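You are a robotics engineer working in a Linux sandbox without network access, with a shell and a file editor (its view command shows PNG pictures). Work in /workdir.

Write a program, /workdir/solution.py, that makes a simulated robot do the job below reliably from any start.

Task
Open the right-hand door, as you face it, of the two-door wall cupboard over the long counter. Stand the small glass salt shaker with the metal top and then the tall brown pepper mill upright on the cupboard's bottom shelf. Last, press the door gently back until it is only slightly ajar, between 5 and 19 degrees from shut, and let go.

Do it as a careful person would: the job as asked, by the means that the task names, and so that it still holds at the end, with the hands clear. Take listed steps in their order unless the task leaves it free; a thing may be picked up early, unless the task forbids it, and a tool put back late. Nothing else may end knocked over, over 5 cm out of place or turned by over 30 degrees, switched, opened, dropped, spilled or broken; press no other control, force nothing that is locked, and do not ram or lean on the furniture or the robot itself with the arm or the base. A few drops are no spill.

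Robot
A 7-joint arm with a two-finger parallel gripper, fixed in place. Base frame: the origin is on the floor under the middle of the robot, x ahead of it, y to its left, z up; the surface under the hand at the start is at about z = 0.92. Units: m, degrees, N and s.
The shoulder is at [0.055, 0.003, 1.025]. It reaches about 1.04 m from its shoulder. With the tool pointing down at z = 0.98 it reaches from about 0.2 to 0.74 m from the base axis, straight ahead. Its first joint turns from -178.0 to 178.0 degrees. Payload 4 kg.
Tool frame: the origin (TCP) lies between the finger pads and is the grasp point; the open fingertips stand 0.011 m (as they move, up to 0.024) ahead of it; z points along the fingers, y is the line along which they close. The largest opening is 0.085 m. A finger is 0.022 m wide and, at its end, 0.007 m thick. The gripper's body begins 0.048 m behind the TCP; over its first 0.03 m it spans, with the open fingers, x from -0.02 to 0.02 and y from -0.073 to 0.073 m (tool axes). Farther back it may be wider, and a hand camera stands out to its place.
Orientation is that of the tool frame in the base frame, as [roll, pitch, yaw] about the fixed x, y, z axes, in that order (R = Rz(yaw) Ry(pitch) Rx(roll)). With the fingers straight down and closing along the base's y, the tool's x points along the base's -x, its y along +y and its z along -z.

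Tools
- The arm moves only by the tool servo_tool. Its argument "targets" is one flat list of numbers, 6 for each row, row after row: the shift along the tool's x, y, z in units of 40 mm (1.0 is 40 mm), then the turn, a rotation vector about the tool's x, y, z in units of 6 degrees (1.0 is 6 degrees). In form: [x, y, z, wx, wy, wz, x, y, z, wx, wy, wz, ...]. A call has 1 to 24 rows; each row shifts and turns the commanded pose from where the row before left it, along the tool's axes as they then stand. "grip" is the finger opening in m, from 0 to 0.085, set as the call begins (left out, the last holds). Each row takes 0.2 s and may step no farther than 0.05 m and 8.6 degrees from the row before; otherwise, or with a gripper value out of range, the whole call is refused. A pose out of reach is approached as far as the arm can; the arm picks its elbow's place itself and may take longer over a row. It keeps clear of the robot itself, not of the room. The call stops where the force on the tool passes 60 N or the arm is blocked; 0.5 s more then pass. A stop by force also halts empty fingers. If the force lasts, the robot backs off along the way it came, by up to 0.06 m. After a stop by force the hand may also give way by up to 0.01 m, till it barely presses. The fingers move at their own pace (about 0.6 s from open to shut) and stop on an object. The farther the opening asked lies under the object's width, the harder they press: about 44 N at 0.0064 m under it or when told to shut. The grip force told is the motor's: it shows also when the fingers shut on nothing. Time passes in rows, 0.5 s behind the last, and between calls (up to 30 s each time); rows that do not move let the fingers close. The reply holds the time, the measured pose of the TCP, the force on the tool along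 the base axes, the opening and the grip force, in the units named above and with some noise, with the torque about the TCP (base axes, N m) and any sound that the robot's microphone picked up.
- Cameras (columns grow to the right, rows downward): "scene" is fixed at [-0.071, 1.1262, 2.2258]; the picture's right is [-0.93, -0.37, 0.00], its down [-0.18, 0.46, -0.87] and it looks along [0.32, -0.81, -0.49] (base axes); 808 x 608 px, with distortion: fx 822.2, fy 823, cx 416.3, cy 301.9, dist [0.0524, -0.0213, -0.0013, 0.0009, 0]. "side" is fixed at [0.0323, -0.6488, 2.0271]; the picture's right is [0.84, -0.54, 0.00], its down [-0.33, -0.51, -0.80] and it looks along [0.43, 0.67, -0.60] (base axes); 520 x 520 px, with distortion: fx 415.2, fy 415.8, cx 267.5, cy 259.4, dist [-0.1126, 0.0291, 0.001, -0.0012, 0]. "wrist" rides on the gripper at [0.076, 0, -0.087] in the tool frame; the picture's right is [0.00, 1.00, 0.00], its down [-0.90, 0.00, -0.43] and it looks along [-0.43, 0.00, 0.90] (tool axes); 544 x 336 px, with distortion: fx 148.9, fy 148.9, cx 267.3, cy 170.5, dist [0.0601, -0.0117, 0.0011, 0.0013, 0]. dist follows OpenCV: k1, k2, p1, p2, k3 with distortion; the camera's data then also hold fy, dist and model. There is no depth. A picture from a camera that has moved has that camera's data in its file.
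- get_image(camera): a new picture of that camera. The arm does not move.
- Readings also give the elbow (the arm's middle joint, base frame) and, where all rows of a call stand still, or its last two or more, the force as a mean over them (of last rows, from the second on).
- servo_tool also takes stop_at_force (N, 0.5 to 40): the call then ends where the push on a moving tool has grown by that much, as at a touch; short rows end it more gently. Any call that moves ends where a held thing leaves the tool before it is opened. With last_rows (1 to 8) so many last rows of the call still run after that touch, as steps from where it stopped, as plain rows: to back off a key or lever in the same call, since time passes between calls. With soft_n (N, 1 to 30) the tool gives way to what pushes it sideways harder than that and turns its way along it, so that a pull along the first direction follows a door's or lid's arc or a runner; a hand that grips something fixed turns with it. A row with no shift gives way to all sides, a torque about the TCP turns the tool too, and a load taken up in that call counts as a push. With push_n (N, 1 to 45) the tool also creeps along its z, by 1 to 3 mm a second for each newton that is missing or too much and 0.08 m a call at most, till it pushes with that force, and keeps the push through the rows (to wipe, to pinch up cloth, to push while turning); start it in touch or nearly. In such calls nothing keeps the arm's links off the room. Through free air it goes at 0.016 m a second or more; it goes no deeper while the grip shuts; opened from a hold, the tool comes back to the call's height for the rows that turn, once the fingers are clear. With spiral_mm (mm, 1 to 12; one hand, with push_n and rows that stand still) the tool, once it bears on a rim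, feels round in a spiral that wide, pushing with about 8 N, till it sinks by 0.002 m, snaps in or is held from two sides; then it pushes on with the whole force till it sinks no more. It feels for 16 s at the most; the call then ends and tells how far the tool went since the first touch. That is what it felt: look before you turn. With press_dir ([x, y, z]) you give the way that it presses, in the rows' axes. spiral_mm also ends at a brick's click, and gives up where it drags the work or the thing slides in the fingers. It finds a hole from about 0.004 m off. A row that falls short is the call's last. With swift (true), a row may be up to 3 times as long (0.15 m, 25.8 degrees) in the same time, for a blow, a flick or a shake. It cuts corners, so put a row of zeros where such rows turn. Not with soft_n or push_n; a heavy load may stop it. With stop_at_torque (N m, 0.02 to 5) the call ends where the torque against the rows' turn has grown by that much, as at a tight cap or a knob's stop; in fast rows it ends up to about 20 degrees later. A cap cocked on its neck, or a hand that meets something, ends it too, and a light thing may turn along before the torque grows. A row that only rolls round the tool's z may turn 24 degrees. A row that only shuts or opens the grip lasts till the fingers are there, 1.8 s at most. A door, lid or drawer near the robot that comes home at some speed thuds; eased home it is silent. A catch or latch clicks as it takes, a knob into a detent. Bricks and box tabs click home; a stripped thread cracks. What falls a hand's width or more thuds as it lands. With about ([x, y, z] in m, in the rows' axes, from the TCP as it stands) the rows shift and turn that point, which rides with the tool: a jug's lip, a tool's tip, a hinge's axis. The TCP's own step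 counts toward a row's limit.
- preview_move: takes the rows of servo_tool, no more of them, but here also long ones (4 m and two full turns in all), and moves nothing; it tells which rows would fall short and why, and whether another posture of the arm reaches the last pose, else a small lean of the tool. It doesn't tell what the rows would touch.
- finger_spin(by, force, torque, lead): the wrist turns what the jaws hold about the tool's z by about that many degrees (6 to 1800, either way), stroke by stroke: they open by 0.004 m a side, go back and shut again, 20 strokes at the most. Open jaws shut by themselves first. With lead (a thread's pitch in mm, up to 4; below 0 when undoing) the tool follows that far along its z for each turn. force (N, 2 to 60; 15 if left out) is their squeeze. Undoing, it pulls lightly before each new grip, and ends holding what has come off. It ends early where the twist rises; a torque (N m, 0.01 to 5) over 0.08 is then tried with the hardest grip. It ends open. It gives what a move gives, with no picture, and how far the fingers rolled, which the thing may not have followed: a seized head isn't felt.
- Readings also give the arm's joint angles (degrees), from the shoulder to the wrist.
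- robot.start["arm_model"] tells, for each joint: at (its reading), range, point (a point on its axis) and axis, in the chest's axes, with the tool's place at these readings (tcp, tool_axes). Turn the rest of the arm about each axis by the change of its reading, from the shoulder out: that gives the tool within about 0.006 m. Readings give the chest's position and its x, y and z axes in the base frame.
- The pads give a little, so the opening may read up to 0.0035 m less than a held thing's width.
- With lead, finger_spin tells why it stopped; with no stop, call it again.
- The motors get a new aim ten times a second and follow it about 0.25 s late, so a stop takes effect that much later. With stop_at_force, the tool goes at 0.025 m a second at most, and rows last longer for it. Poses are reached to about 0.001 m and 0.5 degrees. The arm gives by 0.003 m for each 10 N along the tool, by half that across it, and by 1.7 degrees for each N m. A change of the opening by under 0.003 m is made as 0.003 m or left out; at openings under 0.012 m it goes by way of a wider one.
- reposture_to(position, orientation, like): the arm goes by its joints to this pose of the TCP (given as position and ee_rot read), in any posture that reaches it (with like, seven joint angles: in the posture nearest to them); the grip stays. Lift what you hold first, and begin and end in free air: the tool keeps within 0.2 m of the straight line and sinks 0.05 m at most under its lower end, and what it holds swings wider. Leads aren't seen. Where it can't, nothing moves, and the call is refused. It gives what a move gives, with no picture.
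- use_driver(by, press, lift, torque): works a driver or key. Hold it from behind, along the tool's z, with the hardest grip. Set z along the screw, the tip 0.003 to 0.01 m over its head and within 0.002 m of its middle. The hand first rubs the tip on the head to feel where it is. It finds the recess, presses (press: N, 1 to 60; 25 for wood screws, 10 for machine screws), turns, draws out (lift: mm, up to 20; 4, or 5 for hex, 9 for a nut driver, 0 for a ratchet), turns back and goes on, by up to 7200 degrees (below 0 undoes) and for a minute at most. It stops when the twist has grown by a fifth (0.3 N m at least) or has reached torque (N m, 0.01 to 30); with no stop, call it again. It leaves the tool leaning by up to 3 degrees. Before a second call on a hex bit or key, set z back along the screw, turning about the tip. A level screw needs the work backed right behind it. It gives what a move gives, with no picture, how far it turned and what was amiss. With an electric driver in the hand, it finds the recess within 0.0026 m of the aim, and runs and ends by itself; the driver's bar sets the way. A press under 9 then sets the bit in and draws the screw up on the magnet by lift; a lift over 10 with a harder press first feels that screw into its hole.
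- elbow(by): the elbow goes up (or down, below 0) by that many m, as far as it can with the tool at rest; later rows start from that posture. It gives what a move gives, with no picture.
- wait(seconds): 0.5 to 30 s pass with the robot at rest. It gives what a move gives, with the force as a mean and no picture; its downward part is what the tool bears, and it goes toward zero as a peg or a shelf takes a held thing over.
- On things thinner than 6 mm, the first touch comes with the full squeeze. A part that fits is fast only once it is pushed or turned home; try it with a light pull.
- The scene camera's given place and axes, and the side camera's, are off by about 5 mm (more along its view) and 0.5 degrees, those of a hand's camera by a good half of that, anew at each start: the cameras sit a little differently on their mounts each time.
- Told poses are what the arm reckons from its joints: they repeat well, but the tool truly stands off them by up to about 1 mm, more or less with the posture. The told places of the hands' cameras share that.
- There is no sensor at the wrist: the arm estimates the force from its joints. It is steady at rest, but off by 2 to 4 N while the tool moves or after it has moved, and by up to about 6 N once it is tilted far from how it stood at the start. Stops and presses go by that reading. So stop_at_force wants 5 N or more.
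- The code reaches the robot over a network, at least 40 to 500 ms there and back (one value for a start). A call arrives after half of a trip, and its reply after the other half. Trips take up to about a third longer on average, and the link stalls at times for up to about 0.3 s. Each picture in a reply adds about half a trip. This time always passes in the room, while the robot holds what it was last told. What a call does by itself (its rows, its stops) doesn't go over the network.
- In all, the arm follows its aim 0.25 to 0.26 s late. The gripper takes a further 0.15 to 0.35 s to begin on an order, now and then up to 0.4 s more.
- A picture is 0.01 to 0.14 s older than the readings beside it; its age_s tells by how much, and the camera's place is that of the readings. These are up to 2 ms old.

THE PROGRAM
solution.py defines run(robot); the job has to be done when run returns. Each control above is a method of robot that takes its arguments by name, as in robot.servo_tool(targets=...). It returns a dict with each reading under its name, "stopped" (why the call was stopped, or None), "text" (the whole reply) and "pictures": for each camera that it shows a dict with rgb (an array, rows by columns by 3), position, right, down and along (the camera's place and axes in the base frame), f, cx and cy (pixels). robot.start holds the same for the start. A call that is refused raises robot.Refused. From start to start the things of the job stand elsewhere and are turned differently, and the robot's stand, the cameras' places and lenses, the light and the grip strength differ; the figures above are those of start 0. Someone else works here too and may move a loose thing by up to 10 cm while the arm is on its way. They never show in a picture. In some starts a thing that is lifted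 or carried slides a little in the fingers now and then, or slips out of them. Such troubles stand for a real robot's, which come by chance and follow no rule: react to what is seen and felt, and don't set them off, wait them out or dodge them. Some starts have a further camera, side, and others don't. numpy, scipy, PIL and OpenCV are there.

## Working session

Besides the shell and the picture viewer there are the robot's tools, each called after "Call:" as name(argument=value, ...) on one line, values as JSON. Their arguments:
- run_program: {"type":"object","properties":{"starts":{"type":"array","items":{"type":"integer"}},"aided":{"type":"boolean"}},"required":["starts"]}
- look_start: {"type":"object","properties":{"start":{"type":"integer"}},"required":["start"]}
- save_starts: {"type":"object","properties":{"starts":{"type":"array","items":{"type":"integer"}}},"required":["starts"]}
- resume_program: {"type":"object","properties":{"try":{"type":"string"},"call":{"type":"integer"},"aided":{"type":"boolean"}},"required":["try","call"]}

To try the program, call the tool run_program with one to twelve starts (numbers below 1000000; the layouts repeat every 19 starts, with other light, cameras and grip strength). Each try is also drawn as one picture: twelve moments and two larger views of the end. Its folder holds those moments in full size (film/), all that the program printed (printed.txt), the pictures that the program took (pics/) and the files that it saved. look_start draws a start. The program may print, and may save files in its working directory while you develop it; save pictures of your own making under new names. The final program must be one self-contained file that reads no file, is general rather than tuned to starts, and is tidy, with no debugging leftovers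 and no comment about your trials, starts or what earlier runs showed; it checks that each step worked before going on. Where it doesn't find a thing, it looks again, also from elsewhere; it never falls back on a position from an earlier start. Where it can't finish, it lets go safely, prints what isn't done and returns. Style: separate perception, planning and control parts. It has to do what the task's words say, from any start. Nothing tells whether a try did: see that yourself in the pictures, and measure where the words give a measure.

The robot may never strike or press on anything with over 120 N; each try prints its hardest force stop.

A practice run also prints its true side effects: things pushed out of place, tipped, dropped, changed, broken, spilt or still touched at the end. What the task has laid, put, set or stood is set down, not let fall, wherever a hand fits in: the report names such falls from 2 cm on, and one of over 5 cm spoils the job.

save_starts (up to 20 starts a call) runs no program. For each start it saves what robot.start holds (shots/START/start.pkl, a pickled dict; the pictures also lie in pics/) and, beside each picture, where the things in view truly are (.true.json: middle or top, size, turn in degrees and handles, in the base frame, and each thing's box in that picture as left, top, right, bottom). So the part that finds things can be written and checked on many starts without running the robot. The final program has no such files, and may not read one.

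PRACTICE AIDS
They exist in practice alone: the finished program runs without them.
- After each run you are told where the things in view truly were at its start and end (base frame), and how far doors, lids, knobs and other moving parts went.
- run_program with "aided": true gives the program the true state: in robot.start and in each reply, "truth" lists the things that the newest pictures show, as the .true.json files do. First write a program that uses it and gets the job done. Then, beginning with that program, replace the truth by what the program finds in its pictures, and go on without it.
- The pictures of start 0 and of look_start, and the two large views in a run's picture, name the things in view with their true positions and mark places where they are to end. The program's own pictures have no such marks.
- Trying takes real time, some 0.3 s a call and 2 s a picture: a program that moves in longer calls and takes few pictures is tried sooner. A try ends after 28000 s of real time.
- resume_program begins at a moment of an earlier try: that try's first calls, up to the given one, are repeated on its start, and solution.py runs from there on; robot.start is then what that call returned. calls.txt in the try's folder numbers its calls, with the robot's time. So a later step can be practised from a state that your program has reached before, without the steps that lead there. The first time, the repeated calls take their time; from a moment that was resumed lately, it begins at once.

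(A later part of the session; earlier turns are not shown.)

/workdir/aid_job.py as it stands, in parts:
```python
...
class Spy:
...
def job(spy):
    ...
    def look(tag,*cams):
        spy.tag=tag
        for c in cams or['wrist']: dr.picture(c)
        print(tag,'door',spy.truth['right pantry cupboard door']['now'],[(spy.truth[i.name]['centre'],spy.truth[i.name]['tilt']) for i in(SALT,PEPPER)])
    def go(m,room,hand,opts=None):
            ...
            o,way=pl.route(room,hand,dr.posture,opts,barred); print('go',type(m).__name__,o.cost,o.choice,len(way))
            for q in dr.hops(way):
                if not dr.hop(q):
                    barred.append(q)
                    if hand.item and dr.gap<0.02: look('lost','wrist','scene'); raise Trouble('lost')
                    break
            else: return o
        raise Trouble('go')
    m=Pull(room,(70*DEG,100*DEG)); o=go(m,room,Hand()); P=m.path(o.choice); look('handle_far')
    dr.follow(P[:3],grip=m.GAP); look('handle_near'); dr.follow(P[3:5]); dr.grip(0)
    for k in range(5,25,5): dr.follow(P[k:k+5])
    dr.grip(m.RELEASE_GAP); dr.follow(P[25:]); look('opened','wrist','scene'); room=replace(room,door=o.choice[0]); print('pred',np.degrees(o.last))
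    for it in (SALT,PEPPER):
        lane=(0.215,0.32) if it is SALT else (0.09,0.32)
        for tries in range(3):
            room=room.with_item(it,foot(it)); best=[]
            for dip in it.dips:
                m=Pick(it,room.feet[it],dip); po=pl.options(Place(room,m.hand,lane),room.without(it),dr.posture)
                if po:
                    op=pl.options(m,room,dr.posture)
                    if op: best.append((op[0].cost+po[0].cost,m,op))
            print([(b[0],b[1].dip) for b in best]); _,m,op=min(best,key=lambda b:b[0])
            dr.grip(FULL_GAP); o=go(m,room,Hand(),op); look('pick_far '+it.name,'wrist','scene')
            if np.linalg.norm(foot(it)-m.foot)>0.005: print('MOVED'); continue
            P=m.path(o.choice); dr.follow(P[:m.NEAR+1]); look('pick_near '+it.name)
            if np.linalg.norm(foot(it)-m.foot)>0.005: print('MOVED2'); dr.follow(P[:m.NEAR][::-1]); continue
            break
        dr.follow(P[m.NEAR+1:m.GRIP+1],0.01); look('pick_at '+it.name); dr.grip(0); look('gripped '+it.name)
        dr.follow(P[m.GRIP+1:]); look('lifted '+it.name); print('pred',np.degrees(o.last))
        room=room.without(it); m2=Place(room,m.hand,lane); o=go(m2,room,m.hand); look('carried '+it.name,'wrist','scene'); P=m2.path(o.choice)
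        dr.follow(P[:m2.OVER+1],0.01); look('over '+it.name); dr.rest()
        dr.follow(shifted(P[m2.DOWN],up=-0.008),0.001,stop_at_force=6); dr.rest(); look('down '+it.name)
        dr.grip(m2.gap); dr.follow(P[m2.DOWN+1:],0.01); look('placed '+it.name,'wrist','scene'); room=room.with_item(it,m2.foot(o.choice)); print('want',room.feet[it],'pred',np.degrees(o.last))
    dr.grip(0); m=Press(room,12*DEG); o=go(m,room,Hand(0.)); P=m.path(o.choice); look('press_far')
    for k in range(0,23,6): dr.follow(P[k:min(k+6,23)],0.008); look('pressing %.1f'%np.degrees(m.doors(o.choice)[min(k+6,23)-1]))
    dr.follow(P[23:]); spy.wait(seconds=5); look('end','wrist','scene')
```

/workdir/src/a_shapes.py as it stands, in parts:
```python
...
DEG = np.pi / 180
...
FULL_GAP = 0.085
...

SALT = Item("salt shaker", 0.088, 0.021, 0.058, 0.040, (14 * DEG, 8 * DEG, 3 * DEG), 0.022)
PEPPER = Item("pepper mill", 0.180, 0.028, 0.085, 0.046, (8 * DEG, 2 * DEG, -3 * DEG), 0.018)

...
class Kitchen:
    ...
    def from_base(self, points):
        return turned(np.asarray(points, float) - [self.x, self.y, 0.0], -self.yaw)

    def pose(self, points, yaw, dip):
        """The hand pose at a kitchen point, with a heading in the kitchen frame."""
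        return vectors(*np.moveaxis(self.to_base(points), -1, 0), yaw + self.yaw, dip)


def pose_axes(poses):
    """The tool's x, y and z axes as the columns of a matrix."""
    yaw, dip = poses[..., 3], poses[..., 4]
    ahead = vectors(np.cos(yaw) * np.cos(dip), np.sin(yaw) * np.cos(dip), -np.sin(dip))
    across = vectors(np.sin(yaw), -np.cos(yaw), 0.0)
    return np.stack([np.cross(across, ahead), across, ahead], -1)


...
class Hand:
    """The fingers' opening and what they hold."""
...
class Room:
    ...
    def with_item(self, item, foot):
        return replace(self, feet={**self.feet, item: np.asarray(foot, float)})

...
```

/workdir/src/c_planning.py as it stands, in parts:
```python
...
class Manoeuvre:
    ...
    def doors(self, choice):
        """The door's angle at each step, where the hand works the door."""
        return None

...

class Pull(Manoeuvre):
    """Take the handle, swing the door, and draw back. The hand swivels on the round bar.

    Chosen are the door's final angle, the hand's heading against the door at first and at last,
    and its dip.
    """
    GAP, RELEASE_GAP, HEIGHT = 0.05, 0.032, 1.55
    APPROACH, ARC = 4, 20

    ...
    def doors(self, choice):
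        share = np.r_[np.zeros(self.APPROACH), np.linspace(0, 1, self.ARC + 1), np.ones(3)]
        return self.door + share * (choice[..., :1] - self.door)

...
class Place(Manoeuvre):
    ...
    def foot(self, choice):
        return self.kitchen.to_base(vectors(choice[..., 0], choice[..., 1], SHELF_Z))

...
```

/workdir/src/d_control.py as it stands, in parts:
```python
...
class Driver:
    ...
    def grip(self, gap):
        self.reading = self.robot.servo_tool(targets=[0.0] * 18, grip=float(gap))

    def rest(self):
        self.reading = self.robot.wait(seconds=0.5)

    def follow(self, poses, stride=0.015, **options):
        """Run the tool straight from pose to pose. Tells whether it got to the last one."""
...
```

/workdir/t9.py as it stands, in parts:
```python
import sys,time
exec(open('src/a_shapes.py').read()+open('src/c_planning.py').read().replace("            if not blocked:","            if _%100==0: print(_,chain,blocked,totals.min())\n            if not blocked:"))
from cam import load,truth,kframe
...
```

View /workdir/v/w0.png

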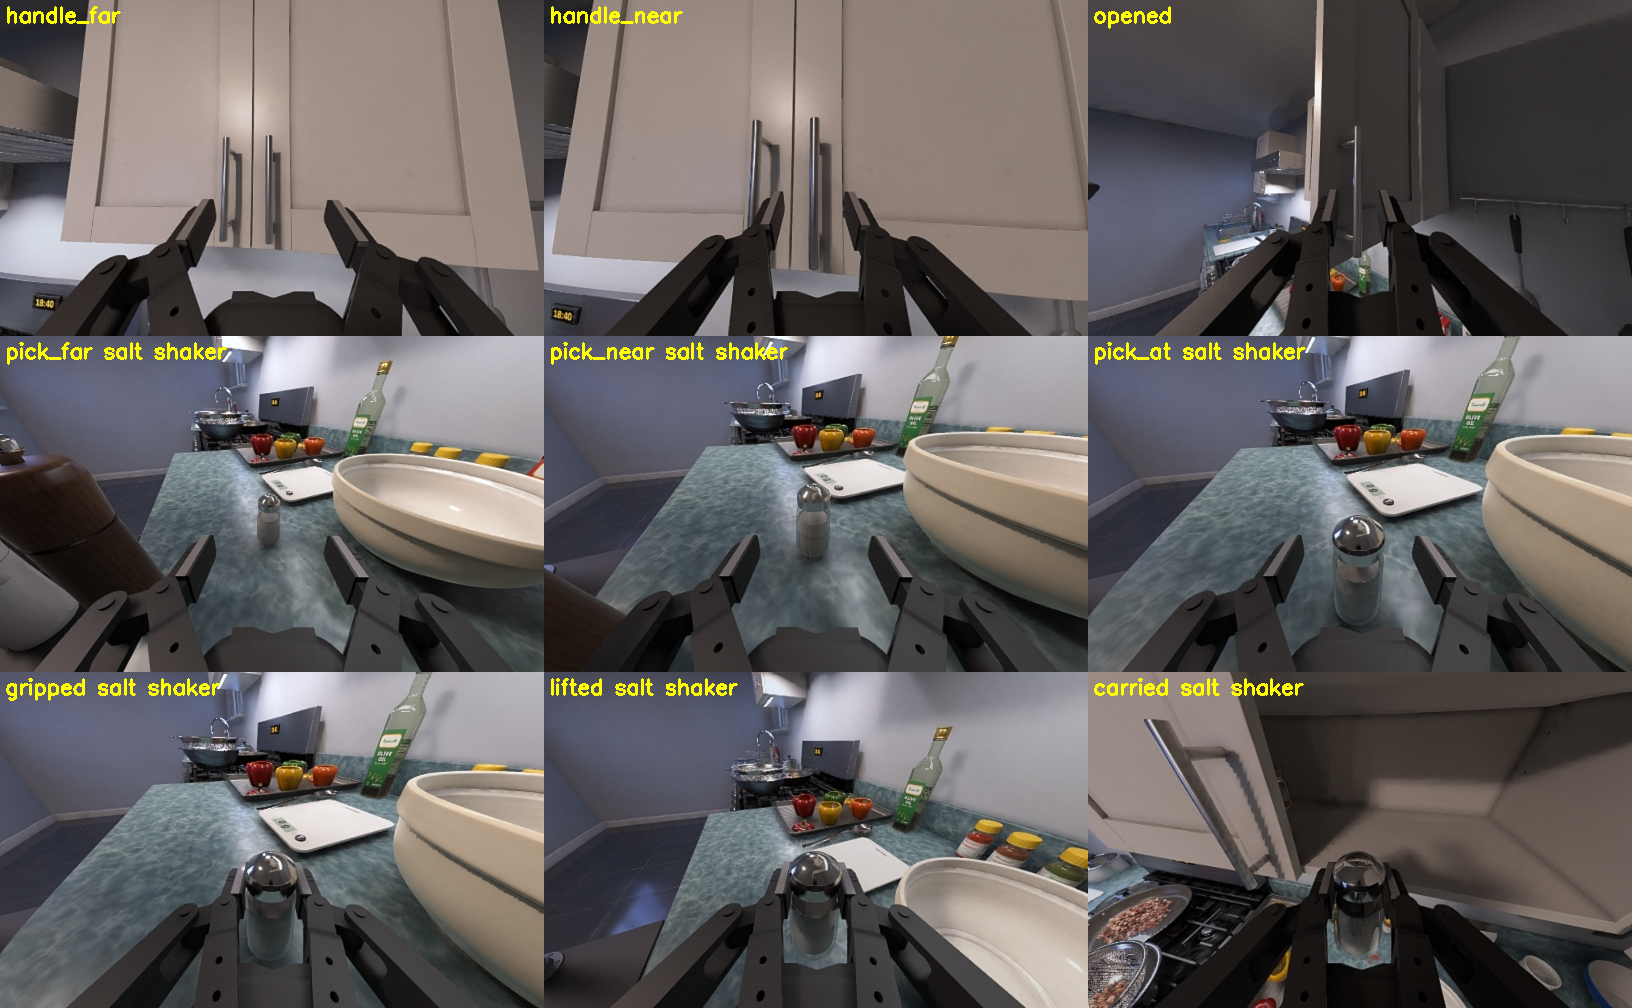

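View /workdir/v/w1.png

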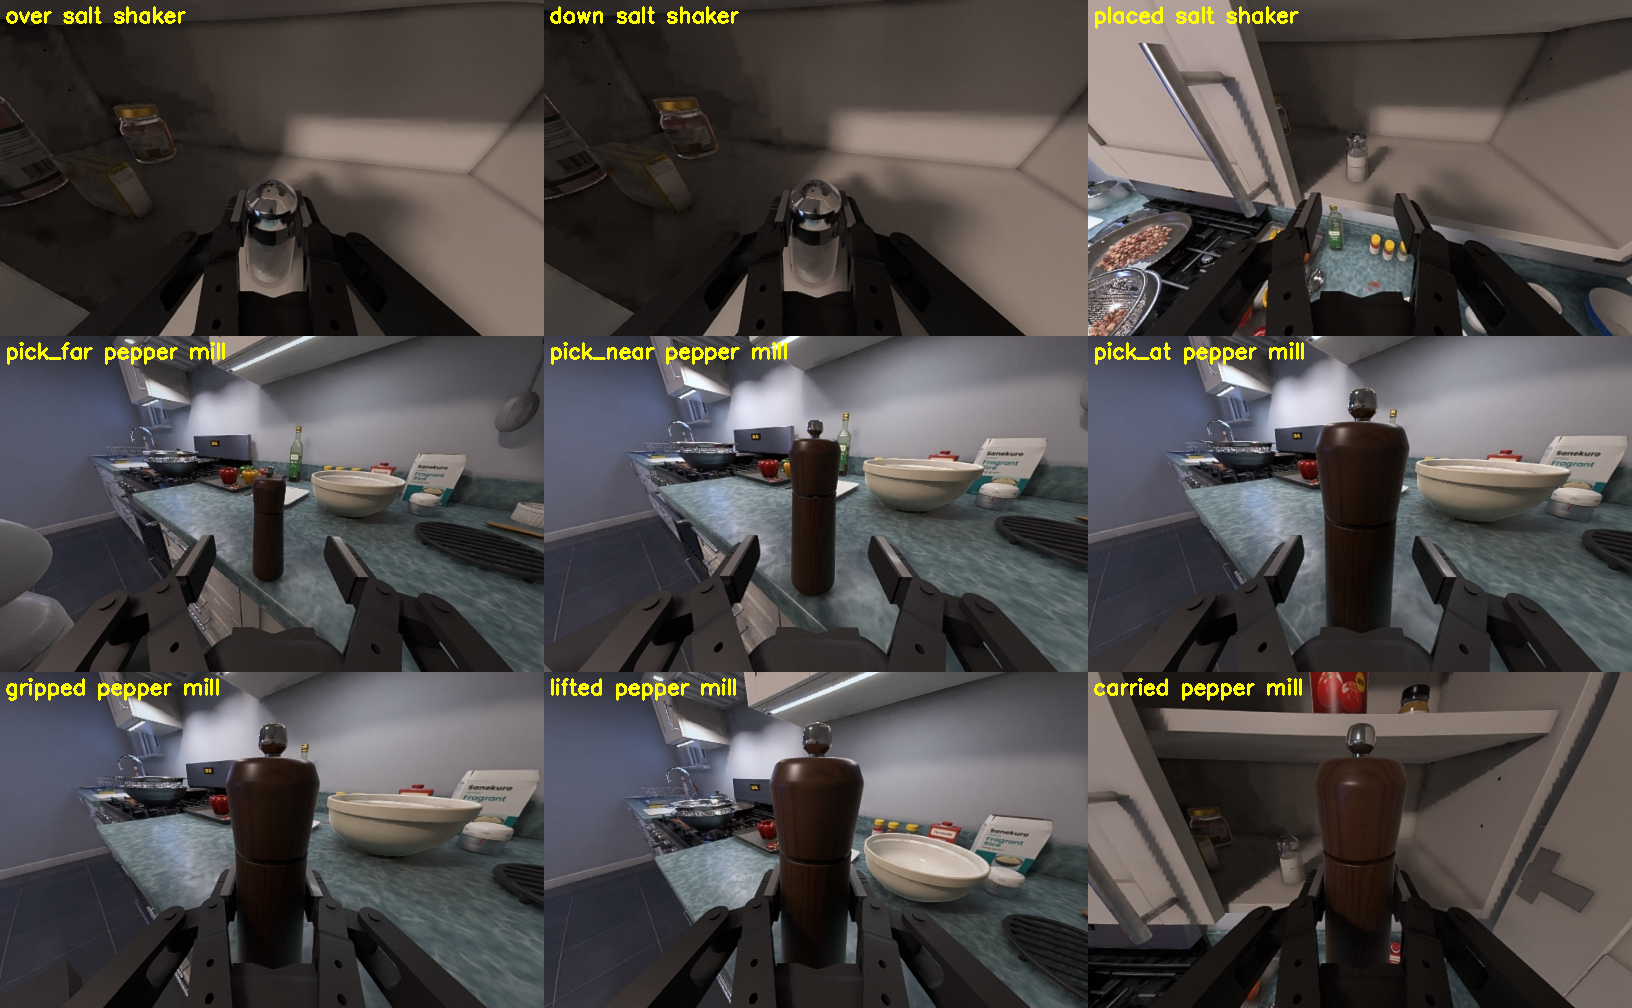

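View /workdir/v/w2.png

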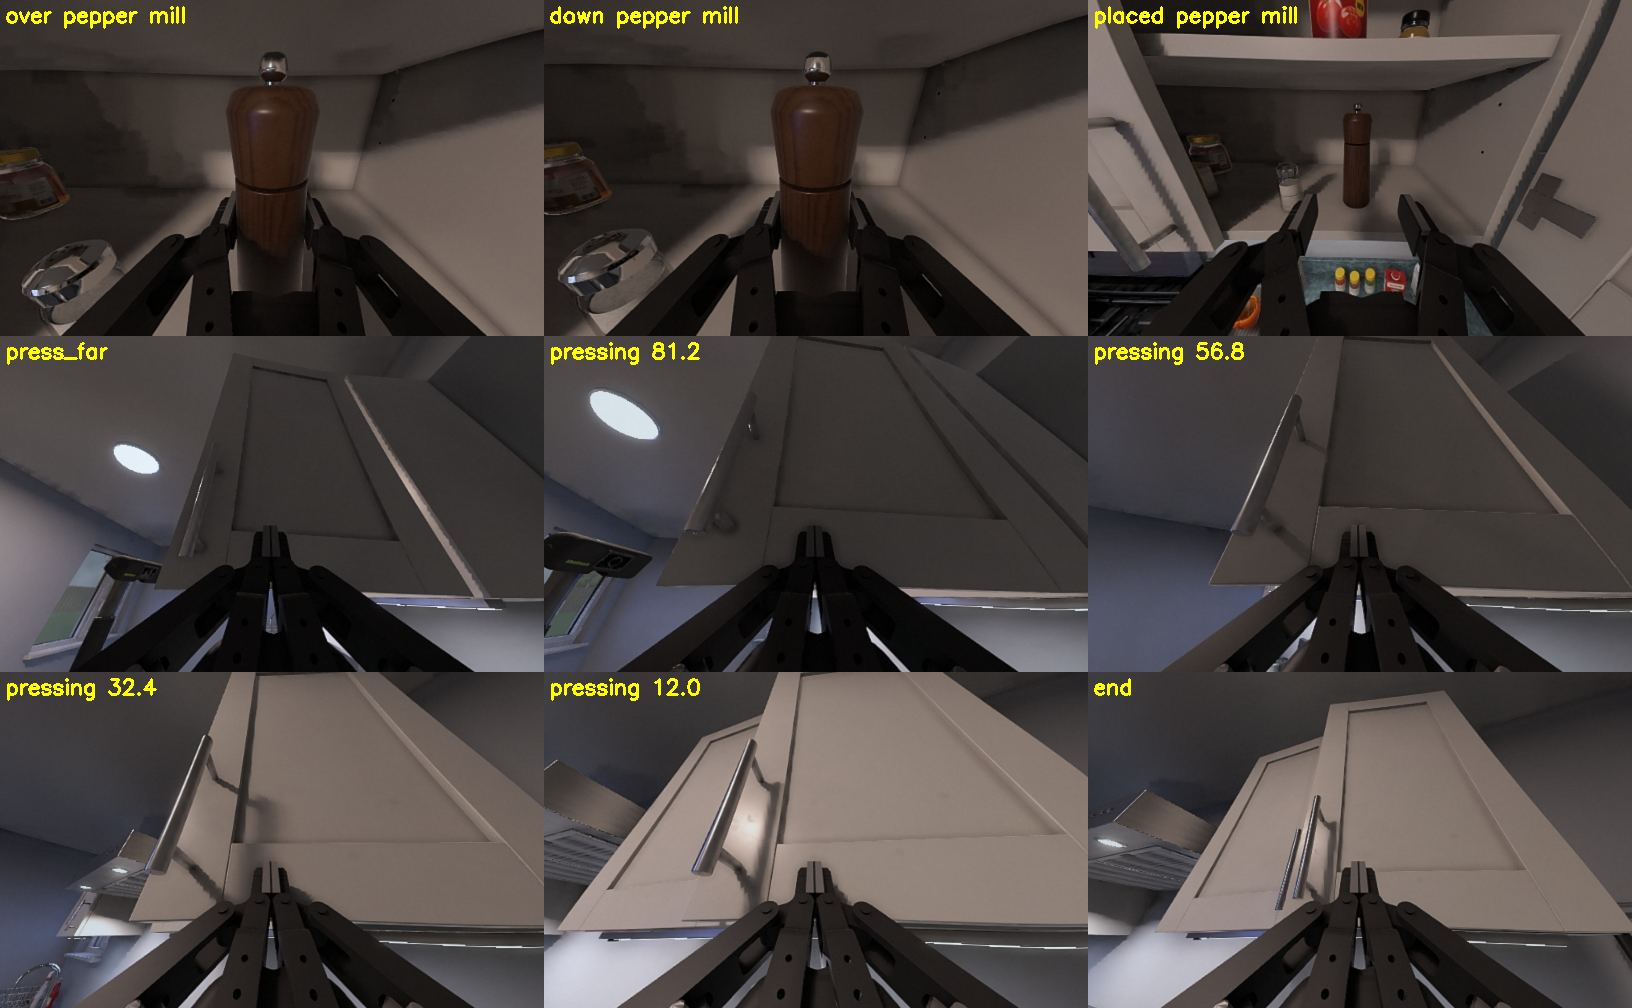

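```bash
cd /workdir && python - <<'EOF'
import re
s=open('src/c_planning.py').read()
s=s.replace('''class Pull(Manoeuvre):''','''class View(Manoeuvre):
    """Aim the hand's camera at a point of the kitchen frame.

    Chosen are the hand's heading and dip, and its distance from the point.
    """

    def __init__(self, room, point, headings, dips, distances):
        self.kitchen, self.point = room.kitchen, np.asarray(point, float)
        self.bounds = (headings, dips, distances)

    def path(self, choice):
        heading, dip, distance = choice[..., :1], choice[..., 1:2], choice[..., 2:3]
        poses = self.kitchen.pose(self.point, heading, dip)
        poses[..., :3] -= distance[..., None] * pose_axes(poses)[..., 2]
        return poses

    def dislike(self, choice):
        low, high = np.array(self.bounds).T
        return (((2 * choice - low - high) / (high - low)) ** 2).sum(-1)

    def stages(self, room):
        return [(room, Hand())]


class Pull(Manoeuvre):''')
open('src/c_planning.py','w').write(s)
s=open('src/a_shapes.py').read()
s=s.replace('0.058, 0.040,','0.052, 0.040,').replace('0.085, 0.046,','0.085, 0.050,')
open('src/a_shapes.py','w').write(s)
s=open('aid_job.py').read()
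s=s.replace("""    m=Pull(room,(70""","""    spy.tag='start'
    for c,p in spy.start['pictures'].items():
        p=dict(p); p['rgb']=cv2.imencode('.png',p['rgb'])[1]; spy.pics.append(dict(cam=c,pic=p,tag='start',truth=dict(spy.truth),seen=[],reading={k:v for k,v in spy.start.items() if k not in('pictures','truth')},call=0))
    go(View(room,(0,0.4,1.6),(-50*DEG,50*DEG),(-40*DEG,0.),(0.26,0.40)),room,Hand()); look('cupboard')
    m=Pull(room,(70""")
s=s.replace("""            room=room.with_item(it,foot(it)); best=[]""","""            if tries==0:
                go(View(room,K.from_base(foot(it))+[0,0,0.03],(-130*DEG,130*DEG),(35*DEG,65*DEG),(0.27,0.35)),room,Hand()); look('survey '+it.name,'wrist','scene')
            room=room.with_item(it,foot(it)); best=[]""")
s=s.replace("dr.grip(FULL_GAP); o=go(m","o=go(m").replace("        for tries in range(3):","        dr.grip(FULL_GAP)\n        for tries in range(3):")
s=s.replace("look('pick_far '+it.name,'wrist','scene')","look('pick_far '+it.name)").replace("look('carried '+it.name,'wrist','scene')","look('carried '+it.name)").replace("look('placed '+it.name,'wrist','scene')","look('placed '+it.name)")
s=s.replace("for k in range(0,23,6): dr.follow(P[k:min(k+6,23)],0.008); look('pressing %.1f'%np.degrees(m.doors(o.choice)[min(k+6,23)-1]))","dr.follow(P[:23],0.008); look('pressed')")
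s=s.replace("; dr.rest(); look('down '+it.name)","; dr.rest()")
open('aid_job.py','w').write(s)
EOF
cat src/a_shapes.py src/c_planning.py src/d_control.py aid_job.py > solution.py; python -c "import solution"; grep -n "SALT =\|PEPPER =" solution.py
```

```text
55:SALT = Item("salt shaker", 0.088, 0.021, 0.052, 0.040, (14 * DEG, 8 * DEG, 3 * DEG), 0.022)
56:PEPPER = Item("pepper mill", 0.180, 0.028, 0.085, 0.050, (8 * DEG, 2 * DEG, -3 * DEG), 0.018)
```

Call:
run_program(starts=[39,40,42,43,44,45,46,47,48,49,50,51], aided=true)

```text
start 39: the program crashed; ended at 79 s after 38 calls; force stops 0; side effects: salt tipped; picture: runs/007_start39/film.png
truly, at the start (base frame, m): right pantry cupboard door middle [0.727, 0.101, 1.818], turned to 0.0 degrees (shut 0.0, open 108.0); salt shaker middle [0.372, 0.076, 0.964], turned 103.0 degrees; pepper mill middle [0.518, -0.065, 1.01], turned 76.0 degrees; stoneware mixing bowl middle [0.69, 0.0, 0.977], turned -90.0 degrees; trivet middle [0.65, -0.25, 0.929], turned -82.0 degrees; kitchen scale tare button middle [0.591, 0.187, 0.939], slid to -0.0 (shut 0.0, open 0.002); dial middle [0.825, -0.18, 0.968], turned to 0.0 degrees (shut 0.0, open 355.0); measuring jug middle [0.65, -0.45, 0.992], turned -104.0 degrees; kitchen timer middle [0.825, -0.18, 0.937], turned -105.0 degrees
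truly, at the end (base frame, m): right pantry cupboard door middle [0.52, -0.125, 1.818], turned to 100.2 degrees (shut 0.0, open 108.0); salt shaker middle [0.407, 0.056, 0.939], turned 176.0 degrees; pepper mill middle [0.518, -0.065, 1.01], turned 76.0 degrees; kitchen scale tare button middle [0.591, 0.187, 0.939], slid to -0.0 (shut 0.0, open 0.002); kitchen scale middle [0.675, 0.245, 0.929], turned -88.0 degrees; stoneware mixing bowl middle [0.69, 0.0, 0.977], turned -90.0 degrees; pepper top middle [0.622, 0.478, 0.944], turned -90.0 degrees; serving spoon middle [0.71, 0.378, 0.931], turned 2.0 degrees
truly, parts that move: right pantry cupboard door turns from 0 (shut) to 108 (open) degrees: 0 at the start, 0 to 100.2 on the way, 100.2 at the end; kitchen scale tare button slides from 0 (shut) to 2 (open) mm: -0 at the start, -0 to -0 on the way, -0 at the end; dial turns from 0 (shut) to 355 (open) degrees: 0 at the start, 0 to 0 on the way, 0 at the end; left pantry cupboard door turns from 0 (shut) to 108 (open) degrees: 0 at the start, 0 to 0 on the way, 0 at the end
dq 5 
  23 repos t55 [0.2603, -0.0748, 1.1916] F [-2.2, -1.7, 1.5] g 0.0852 0.1 [ -3 -19  46 102 156 -98 -82] dq 3 
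survey salt shaker door 100.2 [([0.372, 0.076, 0.964], 0), ([0.518, -0.065, 1.01], 0)]
[(np.float64(5.6022935106599885), 0.13962634015954636)]
go Pick 2.3881048746082265 [1.4503] 2
  26 repos t64 [0.3575, -0.0426, 1.0219] F [-4.1, -0.8, -0.3] g 0.0852 0.1 [ -58   42   -8  109  137 -100  -24] dq 1 
pick_far salt shaker door 100.2 [([0.372, 0.076, 0.964], 0), ([0.518, -0.065, 1.01], 0)]
  28 servo t66 [0.3646, 0.0165, 0.9771] F [-2.2, -1.4, 0.0] g 0.0852 0.1 [-54  46  -9 117 133 -89 -18]  
pick_near salt shaker door 100.2 [([0.372, 0.076, 0.964], 0), ([0.518, -0.065, 1.01], 0)]
  30 servo t69 [0.3714, 0.0757, 0.9721] F [-4.0, -1.6, -0.4] g 0.0852 0.1 [-48  46 -12 124 126 -82 -14]  
pick_at salt shaker door 100.2 [([0.372, 0.076, 0.964], 0), ([0.518, -0.065, 1.01], 0)]
  32 servo t71 [0.3715, 0.0752, 0.972] F [-4.0, -1.3, -0.5] g 0.0376 36.0 [-48  46 -12 124 126 -82 -14]   mean force:[-3.99, -1.46, -0.47]
gripped salt shaker door 100.2 [([0.372, 0.076, 0.964], 0), ([0.518, -0.065, 1.01], 0)]
  34 servo t74 [0.3719, 0.0752, 1.0921] F [-3.7, -1.3, -1.4] g 0.0376 35.8 [-50  28 -14 120 124 -95 -31]  
lifted salt shaker door 100.2 [([0.372, 0.076, 1.084], 0), ([0.518, -0.065, 1.01], 0)]
pred [-51.0116  27.8042 -14.9405 120.4439 123.938  -94.0319 -31.0222]
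go Place 3.572709399344265 [0.0744 0.2606 0.3696] 4
  36 repos t78 [0.4329, 0.1388, 1.0925] F [-2.3, 0.8, 0.7] g 0.0 28.7 [-32  25 -10 113 117 -88 -42] dq 40 the held thing left the tool; the commanded pose is now the measured one heard:thud
lost door 100.2 [([0.407, 0.056, 0.939], 93), ([0.518, -0.065, 1.01], 0)]
Traceback (most recent call last):
  File "solution.py", line 734, in run
    try: job(spy)
         ~~~^^^^^
  File "solution.py", line 785, in job
    room=room.without(it); m2=Place(room,m.hand,lane); o=go(m2,room,m.hand); look('carried '+it.name); P=m2.path(o.choice)
                                                         ~~^^^^^^^^^^^^^^^^
  File "solution.py", line 753, in go
    if hand.item and dr.gap<0.02: look('lost','wrist','scene'); raise Trouble('lost')
                                                                ^^^^^^^^^^^^^^^^^^^^^
<run_path>.Trouble: lost

start 40: the program crashed; ended at 160 s after 69 calls; force stops 0; side effects: mill tipped; picture: runs/007_start40/film.png
truly, at the start (base frame, m): right pantry cupboard door middle [0.727, 0.101, 1.818], turned to 0.0 degrees (shut 0.0, open 108.0); salt shaker middle [0.45, 0.102, 0.964], turned -72.0 degrees; pepper mill middle [0.469, -0.156, 1.01], turned -174.0 degrees; kitchen scale tare button middle [0.591, 0.187, 0.939], slid to -0.0 (shut 0.0, open 0.002); stoneware mixing bowl middle [0.69, 0.0, 0.977], turned -90.0 degrees; kitchen scale middle [0.675, 0.245, 0.929], turned -88.0 degrees; trivet middle [0.65, -0.25, 0.929], turned -82.0 degrees; dial middle [0.825, -0.18, 0.968], turned to 0.0 degrees (shut 0.0, open 355.0)
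truly, at the end (base frame, m): right pantry cupboard door middle [0.519, -0.113, 1.818], turned to 96.6 degrees (shut 0.0, open 108.0); salt shaker middle [0.785, 0.22, 1.522], turned -129.0 degrees; pepper mill middle [0.541, -0.348, 0.946], turned -162.0 degrees; trivet middle [0.65, -0.25, 0.929], turned -82.0 degrees; measuring jug middle [0.65, -0.45, 0.992], turned -104.0 degrees; stoneware mixing bowl middle [0.69, 0.0, 0.977], turned -90.0 degrees; dial middle [0.825, -0.18, 0.968], turned to 0.0 degrees (shut 0.0, open 355.0); kitchen timer middle [0.825, -0.18, 0.937], turned -105.0 degrees
truly, parts that move: right pantry cupboard door turns from 0 (shut) to 108 (open) degrees: 0 at the start, 0 to 96.6 on the way, 96.6 at the end; kitchen scale tare button slides from 0 (shut) to 2 (open) mm: -0 at the start, -0 to -0 on the way, -0 at the end; dial turns from 0 (shut) to 355 (open) degrees: 0 at the start, 0 to 0 on the way, 0 at the end; left pantry cupboard door turns from 0 (shut) to 108 (open) degrees: 0 at the start, 0 to 0 on the way, 0 at the end
k 0.4143894555829687 [-1.4778] 2
  55 repos t137 [0.3959, -0.0365, 1.1244] F [0.8, 3.0, 1.5] g 0.0851 0.1 [  46    8   10  108   48   90 -111] dq 3 
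  56 repos t139 [0.4573, -0.0363, 1.0549] F [0.4, 1.1, 1.1] g 0.0851 0.1 [  51   45   23  105   56   92 -144] dq 0 
pick_far pepper mill door 96.6 [([0.785, 0.22, 1.522], 0), ([0.469, -0.156, 1.01], 0)]
  58 servo t142 [0.4637, -0.0963, 1.0098] F [-0.9, 1.9, -0.1] g 0.0851 0.0 [  46   49   24  110   60   82 -152]  
pick_near pepper mill door 96.6 [([0.785, 0.22, 1.522], 0), ([0.469, -0.156, 1.01], 0)]
  60 servo t146 [0.4696, -0.156, 1.0047] F [0.6, 2.8, 0.4] g 0.0851 0.1 [  40   49   27  114   66   76 -155]  
pick_at pepper mill door 96.6 [([0.785, 0.22, 1.522], 0), ([0.469, -0.156, 1.01], 0)]
  62 servo t149 [0.4696, -0.156, 1.0046] F [1.3, 1.9, 2.2] g 0.0486 20.2 [  40   49   27  115   66   75 -155]   mean force:[1.02, 2.25, 2.07]
gripped pepper mill door 96.6 [([0.785, 0.22, 1.522], 0), ([0.47, -0.156, 1.01], 0)]
  64 servo t152 [0.4696, -0.1566, 1.1248] F [1.3, 1.1, -1.1] g 0.0455 21.0 [  43   33   30  112   70   83 -139]  
lifted pepper mill door 96.6 [([0.785, 0.22, 1.522], 0), ([0.47, -0.153, 1.086], 2)]
pred [  42.3581   33.2235   29.4689  111.9093   69.7674   83.8585 -139.1035]
go Place 2.3737191044353603 [ 0.0933  0.146  -0.0093] 4
  66 repos t156 [0.446, -0.2297, 1.2043] F [0.8, 3.2, -0.6] g 0.0455 20.6 [  47   27   49  110   72   78 -138] dq 0 
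  67 repos t158 [0.4896, -0.2124, 1.1938] F [-0.5, 3.0, 0.2] g 0.015 2.6 [  48   26   49  109   73   71 -135] dq 32 the held thing left the tool; the commanded pose is now the measured one heard:thud
lost door 96.6 [([0.785, 0.22, 1.522], 0), ([0.541, -0.348, 0.946], 92)]
Traceback (most recent call last):
  File "solution.py", line 734, in run
    try: job(spy)
         ~~~^^^^^
  File "solution.py", line 785, in job
    room=room.without(it); m2=Place(room,m.hand,lane); o=go(m2,room,m.hand); look('carried '+it.name); P=m2.path(o.choice)
                                                         ~~^^^^^^^^^^^^^^^^
  File "solution.py", line 753, in go
    if hand.item and dr.gap<0.02: look('lost','wrist','scene'); raise Trouble('lost')
                                                                ^^^^^^^^^^^^^^^^^^^^^
<run_path>.Trouble: lost

start 42: the program ran to its end; ended at 202 s after 94 calls; force stops 0; side effects: none; picture: runs/007_start42/film.png
truly, at the start (base frame, m): right pantry cupboard door middle [0.677, 0.051, 1.818], turned to 0.0 degrees (shut 0.0, open 108.0); salt shaker middle [0.372, 0.289, 0.964], turned -80.0 degrees; pepper mill middle [0.271, -0.044, 1.01], turned 48.0 degrees; kitchen scale tare button middle [0.541, 0.137, 0.939], slid to -0.0 (shut 0.0, open 0.002); kitchen scale middle [0.625, 0.195, 0.929], turned -88.0 degrees; stoneware mixing bowl middle [0.64, -0.05, 0.977], turned -90.0 degrees; serving spoon middle [0.66, 0.328, 0.931], turned 2.0 degrees; pepper top middle [0.572, 0.428, 0.944], turned -90.0 degrees; hollowed pepper middle [0.68, 0.435, 0.961], turned -53.0 degrees; lid middle [0.91, -0.01, 1.051], turned -98.0 degrees; lid middle [0.918, 0.15, 1.014], turned -86.0 degrees
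truly, at the end (base frame, m): right pantry cupboard door middle [0.635, 0.048, 1.818], turned to 12.1 degrees (shut 0.0, open 108.0); salt shaker middle [0.746, 0.111, 1.522], turned -156.0 degrees; pepper mill middle [0.768, -0.001, 1.568], turned -19.0 degrees; can of tomatoes middle [0.78, 0.08, 1.767], turned -84.0 degrees
truly, parts that move: right pantry cupboard door turns from 0 (shut) to 108 (open) degrees: 0 at the start, 0 to 99.7 on the way, 12.1 at the end; kitchen scale tare button slides from 0 (shut) to 2 (open) mm: -0 at the start, -0 to -0 on the way, -0 at the end; left pantry cupboard door turns from 0 (shut) to 108 (open) degrees: 0 at the start, 0 to 0 on the way, 0 at the end; second prep unit drawer slides from 0 (shut) to 595 (open) mm: 0 at the start, 0 to 0 on the way, 0 at the end
nged by as much as was asked; the commanded pose now lies on the row's line, as far along as the tool got stopped in row 13:the force on the tool changed by as much as was asked; the commanded pose now lies on the row's line, as far along as the tool got
  75 wait t157 [0.7685, -0.0006, 1.5635] F [0.4, -1.4, 4.1] g 0.0485 40.7 [ 11  17  27  46 -37  33  25]   mean force:[0.49, -1.47, 4.39]
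  76 servo t159 [0.7685, -0.0006, 1.5637] F [1.0, -1.7, 3.7] g 0.07 0.1 [ 11  17  28  46 -37  34  25]   mean force:[0.79, -1.55, 3.75]
  77 servo t163 [0.5989, -0.0149, 1.5799] F [0.7, -1.1, 6.0] g 0.07 0.1 [ 18  -7  22  68 -16  32  16]  
placed pepper mill door 99.7 [([0.746, 0.111, 1.522], 0), ([0.768, -0.001, 1.568], 0)]
want [ 0.7696 -0.0011  1.478 ] pred [ 28.6939  -8.2572  29.6052  69.0938 -10.0308  30.8644  12.8999]
  79 servo t166 [0.5985, -0.015, 1.5804] F [1.3, -1.0, 5.4] g 0.0 34.2 [ 18  -7  22  68 -16  32  16]   mean force:[1.32, -1.05, 5.39]
go Press 0.7136065703149943 [ 0.29   -0.1803 -0.0268 -0.6364] 5
  80 repos t169 [0.4, 0.0143, 1.7156] F [-0.1, -1.2, 4.6] g 0.0 34.1 [ 38 -24  30  58 -24  48  23] dq 1 
  81 repos t172 [0.2288, -0.0922, 1.7592] F [0.1, -2.9, 5.9] g 0.0 34.7 [ 48 -35  52  50 -57  70  38] dq 25 
go Press 0.7136065703149943 [ 0.29   -0.1803 -0.0268 -0.6364] 5
  82 repos t174 [0.2799, -0.3055, 1.5906] F [-1.1, 0.7, 4.9] g 0.0 34.2 [ 82 -60  68  41 -47  91  54] dq 9 
  83 repos t175 [0.2978, -0.3149, 1.5708] F [-0.8, -0.9, 5.4] g 0.0 34.9 [ 87 -65  61  40 -38  90  53] dq 1 
  84 repos t176 [0.3079, -0.3161, 1.5621] F [-0.1, 1.1, 5.6] g 0.0 34.4 [ 89 -66  61  40 -38  91  52] dq 1 
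  85 repos t178 [0.3992, -0.2933, 1.4827] F [0.0, -1.6, 5.3] g 0.0 34.8 [105 -75  63  40 -36  96  47] dq 1 
press_far door 99.7 [([0.746, 0.111, 1.522], 0), ([0.768, -0.001, 1.568], 0)]
  87 servo t184 [0.3769, -0.1284, 1.4827] F [0.0, -3.1, 3.7] g 0.0 34.7 [ 87 -78  55  93 -39  51  73]  
  88 servo t189 [0.4413, 0.0354, 1.4824] F [-1.4, -1.9, 6.4] g 0.0 35.3 [110 -77  32 124 -36 -30  96]  
  89 servo t194 [0.5809, 0.1305, 1.4822] F [-1.4, -1.5, 5.7] g 0.0 34.8 [140 -61  58 118  -6 -76  93]  
pressed door 12.1 [([0.746, 0.111, 1.522], 0), ([0.768, -0.001, 1.568], 0)]
  91 servo t196 [0.4985, 0.1128, 1.4816] F [1.9, 0.2, 4.7] g 0.0 34.3 [134 -56  47 128 -16 -85  94]  
  92 wait t202 [0.4989, 0.1128, 1.4816] F [1.8, -0.3, 4.3] g 0.0 34.7 [135 -56  47 128 -16 -85  94]   mean force:[1.8, -0.26, 4.29]
end door 12.1 [([0.746, 0.111, 1.522], 0), ([0.768, -0.001, 1.568], 0)]

start 43: the program crashed; ended at 120 s after 55 calls; force stops 0; side effects: salt tipped; salt was dropped, not set down; salt shaker was let fall 13 cm into its place; picture: runs/007_start43/film.png
truly, at the start (base frame, m): right pantry cupboard door middle [0.627, 0.201, 1.818], turned to 0.0 degrees (shut 0.0, open 108.0); salt shaker middle [0.252, 0.12, 0.964], turned 116.0 degrees; pepper mill middle [0.226, 0.015, 1.01], turned -74.0 degrees; trivet middle [0.55, -0.15, 0.929], turned -82.0 degrees; stoneware mixing bowl middle [0.59, 0.1, 0.977], turned -90.0 degrees; measuring jug middle [0.55, -0.35, 0.992], turned -104.0 degrees; dial middle [0.725, -0.08, 0.968], turned to 0.0 degrees (shut 0.0, open 355.0); kitchen scale tare button middle [0.491, 0.287, 0.939], slid to -0.0 (shut 0.0, open 0.002); kitchen timer middle [0.725, -0.08, 0.937], turned -105.0 degrees
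truly, at the end (base frame, m): right pantry cupboard door middle [0.42, -0.024, 1.818], turned to 99.7 degrees (shut 0.0, open 108.0); salt shaker middle [0.211, 0.098, 0.939], turned 128.0 degrees; pepper mill middle [0.226, 0.015, 1.01], turned -74.0 degrees; kitchen scale tare button middle [0.491, 0.287, 0.939], slid to -0.0 (shut 0.0, open 0.002); stoneware mixing bowl middle [0.59, 0.1, 0.977], turned -90.0 degrees; kitchen scale middle [0.575, 0.345, 0.929], turned -88.0 degrees; trivet middle [0.55, -0.15, 0.929], turned -82.0 degrees
truly, parts that move: right pantry cupboard door turns from 0 (shut) to 108 (open) degrees: 0 at the start, 0 to 99.7 on the way, 99.7 at the end; dial turns from 0 (shut) to 355 (open) degrees: 0 at the start, 0 to 0 on the way, 0 at the end; kitchen scale tare button slides from 0 (shut) to 2 (open) mm: -0 at the start, -0 to -0 on the way, -0 at the end; left pantry cupboard door turns from 0 (shut) to 108 (open) degrees: 0 at the start, 0 to 0 on the way, 0 at the end
76] 5
  40 repos t98 [-0.1205, 0.1648, 1.3838] F [0.5, -0.3, -0.6] g 0.0851 0.1 [ 28 -52 -82  72  44 108   2] dq 12 
  41 repos t100 [-0.1052, 0.2145, 1.3262] F [1.1, -0.5, -1.3] g 0.0851 0.0 [ 21 -52 -88  79  41 104 -12] dq 15 
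  42 repos t102 [-0.051, 0.2553, 1.2467] F [-0.4, -0.2, 0.1] g 0.0851 0.1 [ 12 -58 -87  88  31  96 -30] dq 11 
  43 repos t105 [0.1522, 0.1852, 1.0216] F [0.6, 0.4, -0.1] g 0.0851 0.0 [-21 -80 -83 116  -3  76 -84] dq 2 
pick_far salt shaker door 99.7 [([0.252, 0.12, 0.964], 0), ([0.226, 0.015, 1.01], 0)]
  45 servo t108 [0.2009, 0.1525, 0.9779] F [0.6, 0.8, 0.5] g 0.0851 0.1 [-24 -83 -87 126  -8  62 -84]  
pick_near salt shaker door 99.7 [([0.252, 0.12, 0.964], 0), ([0.226, 0.015, 1.01], 0)]
  47 servo t110 [0.2518, 0.1199, 0.9723] F [0.6, 0.9, 0.7] g 0.0851 0.1 [-31 -82 -88 135  -8  48 -83]  
pick_at salt shaker door 99.7 [([0.252, 0.12, 0.964], 0), ([0.226, 0.015, 1.01], 0)]
  49 servo t112 [0.2517, 0.1198, 0.9725] F [0.8, 1.0, 0.6] g 0.0371 33.0 [-31 -82 -88 135  -8  48 -83]   mean force:[0.64, 0.92, 0.62]
gripped salt shaker door 99.7 [([0.252, 0.12, 0.964], 0), ([0.226, 0.015, 1.01], 0)]
  51 servo t115 [0.2515, 0.12, 1.0925] F [1.9, 0.2, -2.6] g 0.0371 0.2 [-28 -72 -69 129   7  54 -74]  
lifted salt shaker door 99.7 [([0.247, 0.115, 0.973], 33), ([0.226, 0.015, 1.01], 0)]
pred [-27.9634 -70.2013 -70.1167 129.0011   8.732   53.9812 -76.9043]
go Place 2.8318270766061233 [0.096  0.2677 0.372 ] 6
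  53 repos t120 [0.2515, 0.1199, 1.0922] F [1.1, -0.2, -0.4] g 0.0 25.0 [-28 -72 -69 129   7  54 -74] dq 17 the held thing left the tool; the commanded pose is now the measured one
lost door 99.7 [([0.211, 0.098, 0.939], 94), ([0.226, 0.015, 1.01], 0)]
Traceback (most recent call last):
  File "solution.py", line 734, in run
    try: job(spy)
         ~~~^^^^^
  File "solution.py", line 785, in job
    room=room.without(it); m2=Place(room,m.hand,lane); o=go(m2,room,m.hand); look('carried '+it.name); P=m2.path(o.choice)
                                                         ~~^^^^^^^^^^^^^^^^
  File "solution.py", line 753, in go
    if hand.item and dr.gap<0.02: look('lost','wrist','scene'); raise Trouble('lost')
                                                                ^^^^^^^^^^^^^^^^^^^^^
<run_path>.Trouble: lost

start 44: the program crashed; ended at 221 s after 98 calls; force stops 0; side effects: none; picture: runs/007_start44/film.png
truly, at the start (base frame, m): right pantry cupboard door middle [0.727, 0.101, 1.818], turned to 0.0 degrees (shut 0.0, open 108.0); salt shaker middle [0.307, 0.052, 0.964], turned 99.0 degrees; pepper mill middle [0.401, -0.083, 1.01], turned -67.0 degrees; kitchen scale tare button middle [0.591, 0.187, 0.939], slid to -0.0 (shut 0.0, open 0.002); stoneware mixing bowl middle [0.69, 0.0, 0.977], turned -90.0 degrees; kitchen scale middle [0.675, 0.245, 0.929], turned -88.0 degrees; trivet middle [0.65, -0.25, 0.929], turned -82.0 degrees; dial middle [0.825, -0.18, 0.968], turned to 0.0 degrees (shut 0.0, open 355.0)
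truly, at the end (base frame, m): right pantry cupboard door middle [0.52, -0.124, 1.818], turned to 99.8 degrees (shut 0.0, open 108.0); salt shaker middle [0.798, 0.208, 1.522], turned 160.0 degrees; pepper mill middle [0.82, 0.066, 1.568], turned -106.0 degrees
truly, parts that move: right pantry cupboard door turns from 0 (shut) to 108 (open) degrees: 0 at the start, 0 to 99.9 on the way, 99.8 at the end; kitchen scale tare button slides from 0 (shut) to 2 (open) mm: -0 at the start, -0 to -0 on the way, -0 at the end; dial turns from 0 (shut) to 355 (open) degrees: 0 at the start, 0 to 0 on the way, 0 at the end; left pantry cupboard door turns from 0 (shut) to 108 (open) degrees: 0 at the start, 0 to 0 on the way, 0 at the end; top prep unit drawer slides from 0 (shut) to 595 (open) mm: 0 at the start, 0 to 0 on the way, 0 at the end
, -4.0] g 0.048 22.6 [156 -32 113  38  50  30 -12]   mean force:[-2.43, 1.08, -4.04]
  86 servo t204 [0.8197, 0.0665, 1.564] F [-0.7, 0.9, -0.4] g 0.048 22.4 [154 -32 114  41  50  28 -13]  stopped in row 11: the force on the tool changed by as much as was asked; the commanded pose now lies on the row's line, as far along as the tool got stopped in row 11:the force on the tool changed by as much as was asked; the commanded pose now lies on the row's line, as far along as the tool got
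  87 wait t205 [0.8197, 0.0666, 1.564] F [-0.7, 0.8, -0.6] g 0.048 22.6 [154 -32 114  41  50  28 -13]   mean force:[-0.68, 0.85, -0.56]
  88 servo t207 [0.8198, 0.0665, 1.5639] F [-0.9, 0.9, -0.3] g 0.07 0.0 [154 -32 114  41  50  28 -13]   mean force:[-0.92, 0.84, -0.39]
  89 servo t212 [0.6485, 0.0341, 1.5786] F [1.3, 1.4, -1.4] g 0.07 0.0 [ 92 -16  69  71  34  22 -16]  
placed pepper mill door 99.8 [([0.798, 0.208, 1.522], 0), ([0.82, 0.066, 1.568], 0)]
want [0.8208 0.0666 1.478 ] pred [ 90.5988 -15.4981  69.0733  70.4522  28.94    21.8507 -11.8775]
  91 servo t214 [0.6486, 0.0341, 1.5786] F [1.2, 1.3, -1.4] g 0.0 18.3 [ 92 -16  69  71  34  22 -16]   mean force:[1.28, 1.3, -1.36]
go Press 0.5674471205780682 [ 0.2802 -0.0881 -0.0524 -0.6577] 6
  92 repos t218 [0.4824, 0.1515, 1.6562] F [0.6, -0.3, -1.0] g 0.0 18.5 [ 91 -26  45  62   5  40 -10] dq 2 
  93 repos t220 [0.1566, 0.126, 1.7515] F [0.7, -0.2, -3.6] g 0.0 18.4 [ 91 -37  21  54 -22  58  -6] dq 1 
  REFUSED reposture_to it found no way there; nothing moved
go Press 0.5674471205780682 [ 0.2802 -0.0881 -0.0524 -0.6577] 5
  REFUSED reposture_to it found no way there; nothing moved
go Press 0.5674471205780682 [ 0.2802 -0.0881 -0.0524 -0.6577] 5
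  REFUSED reposture_to it found no way there; nothing moved
go Press 0.5674471205780682 [ 0.2802 -0.0881 -0.0524 -0.6577] 3
  REFUSED reposture_to it found no way there; nothing moved
Traceback (most recent call last):
  File "solution.py", line 734, in run
    try: job(spy)
         ~~~^^^^^
  File "solution.py", line 789, in job
    dr.grip(0); m=Press(room,12*DEG); o=go(m,room,Hand(0.)); P=m.path(o.choice); look('press_far')
                                        ~~^^^^^^^^^^^^^^^^^
  File "solution.py", line 756, in go
    raise Trouble('go')
<run_path>.Trouble: go

start 45: the program crashed; ended at 236 s after 95 calls; force stops 0; side effects: none; picture: runs/007_start45/film.png
truly, at the start (base frame, m): right pantry cupboard door middle [0.627, -0.199, 1.818], turned to 0.0 degrees (shut 0.0, open 108.0); salt shaker middle [0.287, 0.058, 0.964], turned 111.0 degrees; pepper mill middle [0.4, -0.36, 1.01], turned 150.0 degrees; kitchen scale tare button middle [0.491, -0.113, 0.939], slid to -0.0 (shut 0.0, open 0.002); kitchen scale middle [0.575, -0.055, 0.929], turned -88.0 degrees; stoneware mixing bowl middle [0.59, -0.3, 0.977], turned -90.0 degrees; serving spoon middle [0.61, 0.078, 0.931], turned 2.0 degrees; pepper top middle [0.522, 0.178, 0.944], turned -90.0 degrees; hollowed pepper middle [0.63, 0.185, 0.961], turned -53.0 degrees; lid middle [0.868, -0.117, 1.014], turned -86.0 degrees; lid middle [0.88, -0.057, 1.014], turned -98.0 degrees; lid middle [0.88, -0.182, 1.014], turned -74.0 degrees; spice jar middle [0.868, -0.117, 0.97], turned -86.0 degrees; lid middle [0.86, -0.277, 1.051], turned -98.0 degrees; olive oil bottle middle [0.865, 0.05, 1.064], turned -80.0 degrees; spice jar middle [0.88, -0.057, 0.97], turned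 -98.0 degrees
truly, at the end (base frame, m): right pantry cupboard door middle [0.419, -0.383, 1.818], turned to 87.9 degrees (shut 0.0, open 108.0); salt shaker middle [0.716, -0.089, 1.522], turned 29.0 degrees; pepper mill middle [0.716, -0.209, 1.568], turned 149.0 degrees
truly, parts that move: right pantry cupboard door turns from 0 (shut) to 108 (open) degrees: 0 at the start, 0 to 87.9 on the way, 87.9 at the end; kitchen scale tare button slides from 0 (shut) to 2 (open) mm: -0 at the start, -0 to -0 on the way, -0 at the end; left pantry cupboard door turns from 0 (shut) to 108 (open) degrees: 0 at the start, 0 to 0 on the way, 0 at the end; second prep unit drawer slides from 0 (shut) to 595 (open) mm: 0 at the start, 0 to 0 on the way, 0 at the end; dial turns from 0 (shut) to 355 (open) degrees: 0 at the start, 0 to 0 on the way, 0 at the end; cooker hood high fan button slides from 0 (shut) to 2 (open) mm: -0 at the start, -0 to -0 on the way, -0 at the end; cooker hood low fan button slides from 0 (shut) to 2 (open) mm: -0 at the start, -0 to -0 on the way, -0 at the end; cooker hood light button slides from 0 (shut) to 2 (open) mm: -0 at the start, -0 to -0 on the way, -0 at the end
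 wait t216 [0.7164, -0.2088, 1.5717] F [2.7, 2.7, -1.9] g 0.0484 24.6 [ -12   21   43   41  103  -55 -133]   mean force:[2.67, 2.63, -1.98]
  82 servo t219 [0.7161, -0.208, 1.5649] F [3.4, 2.7, 0.3] g 0.0484 24.6 [ -10   20   42   44  103  -53 -130]  stopped in row 12: the force on the tool changed by as much as was asked; the commanded pose now lies on the row's line, as far along as the tool got stopped in row 12:the force on the tool changed by as much as was asked; the commanded pose now lies on the row's line, as far along as the tool got
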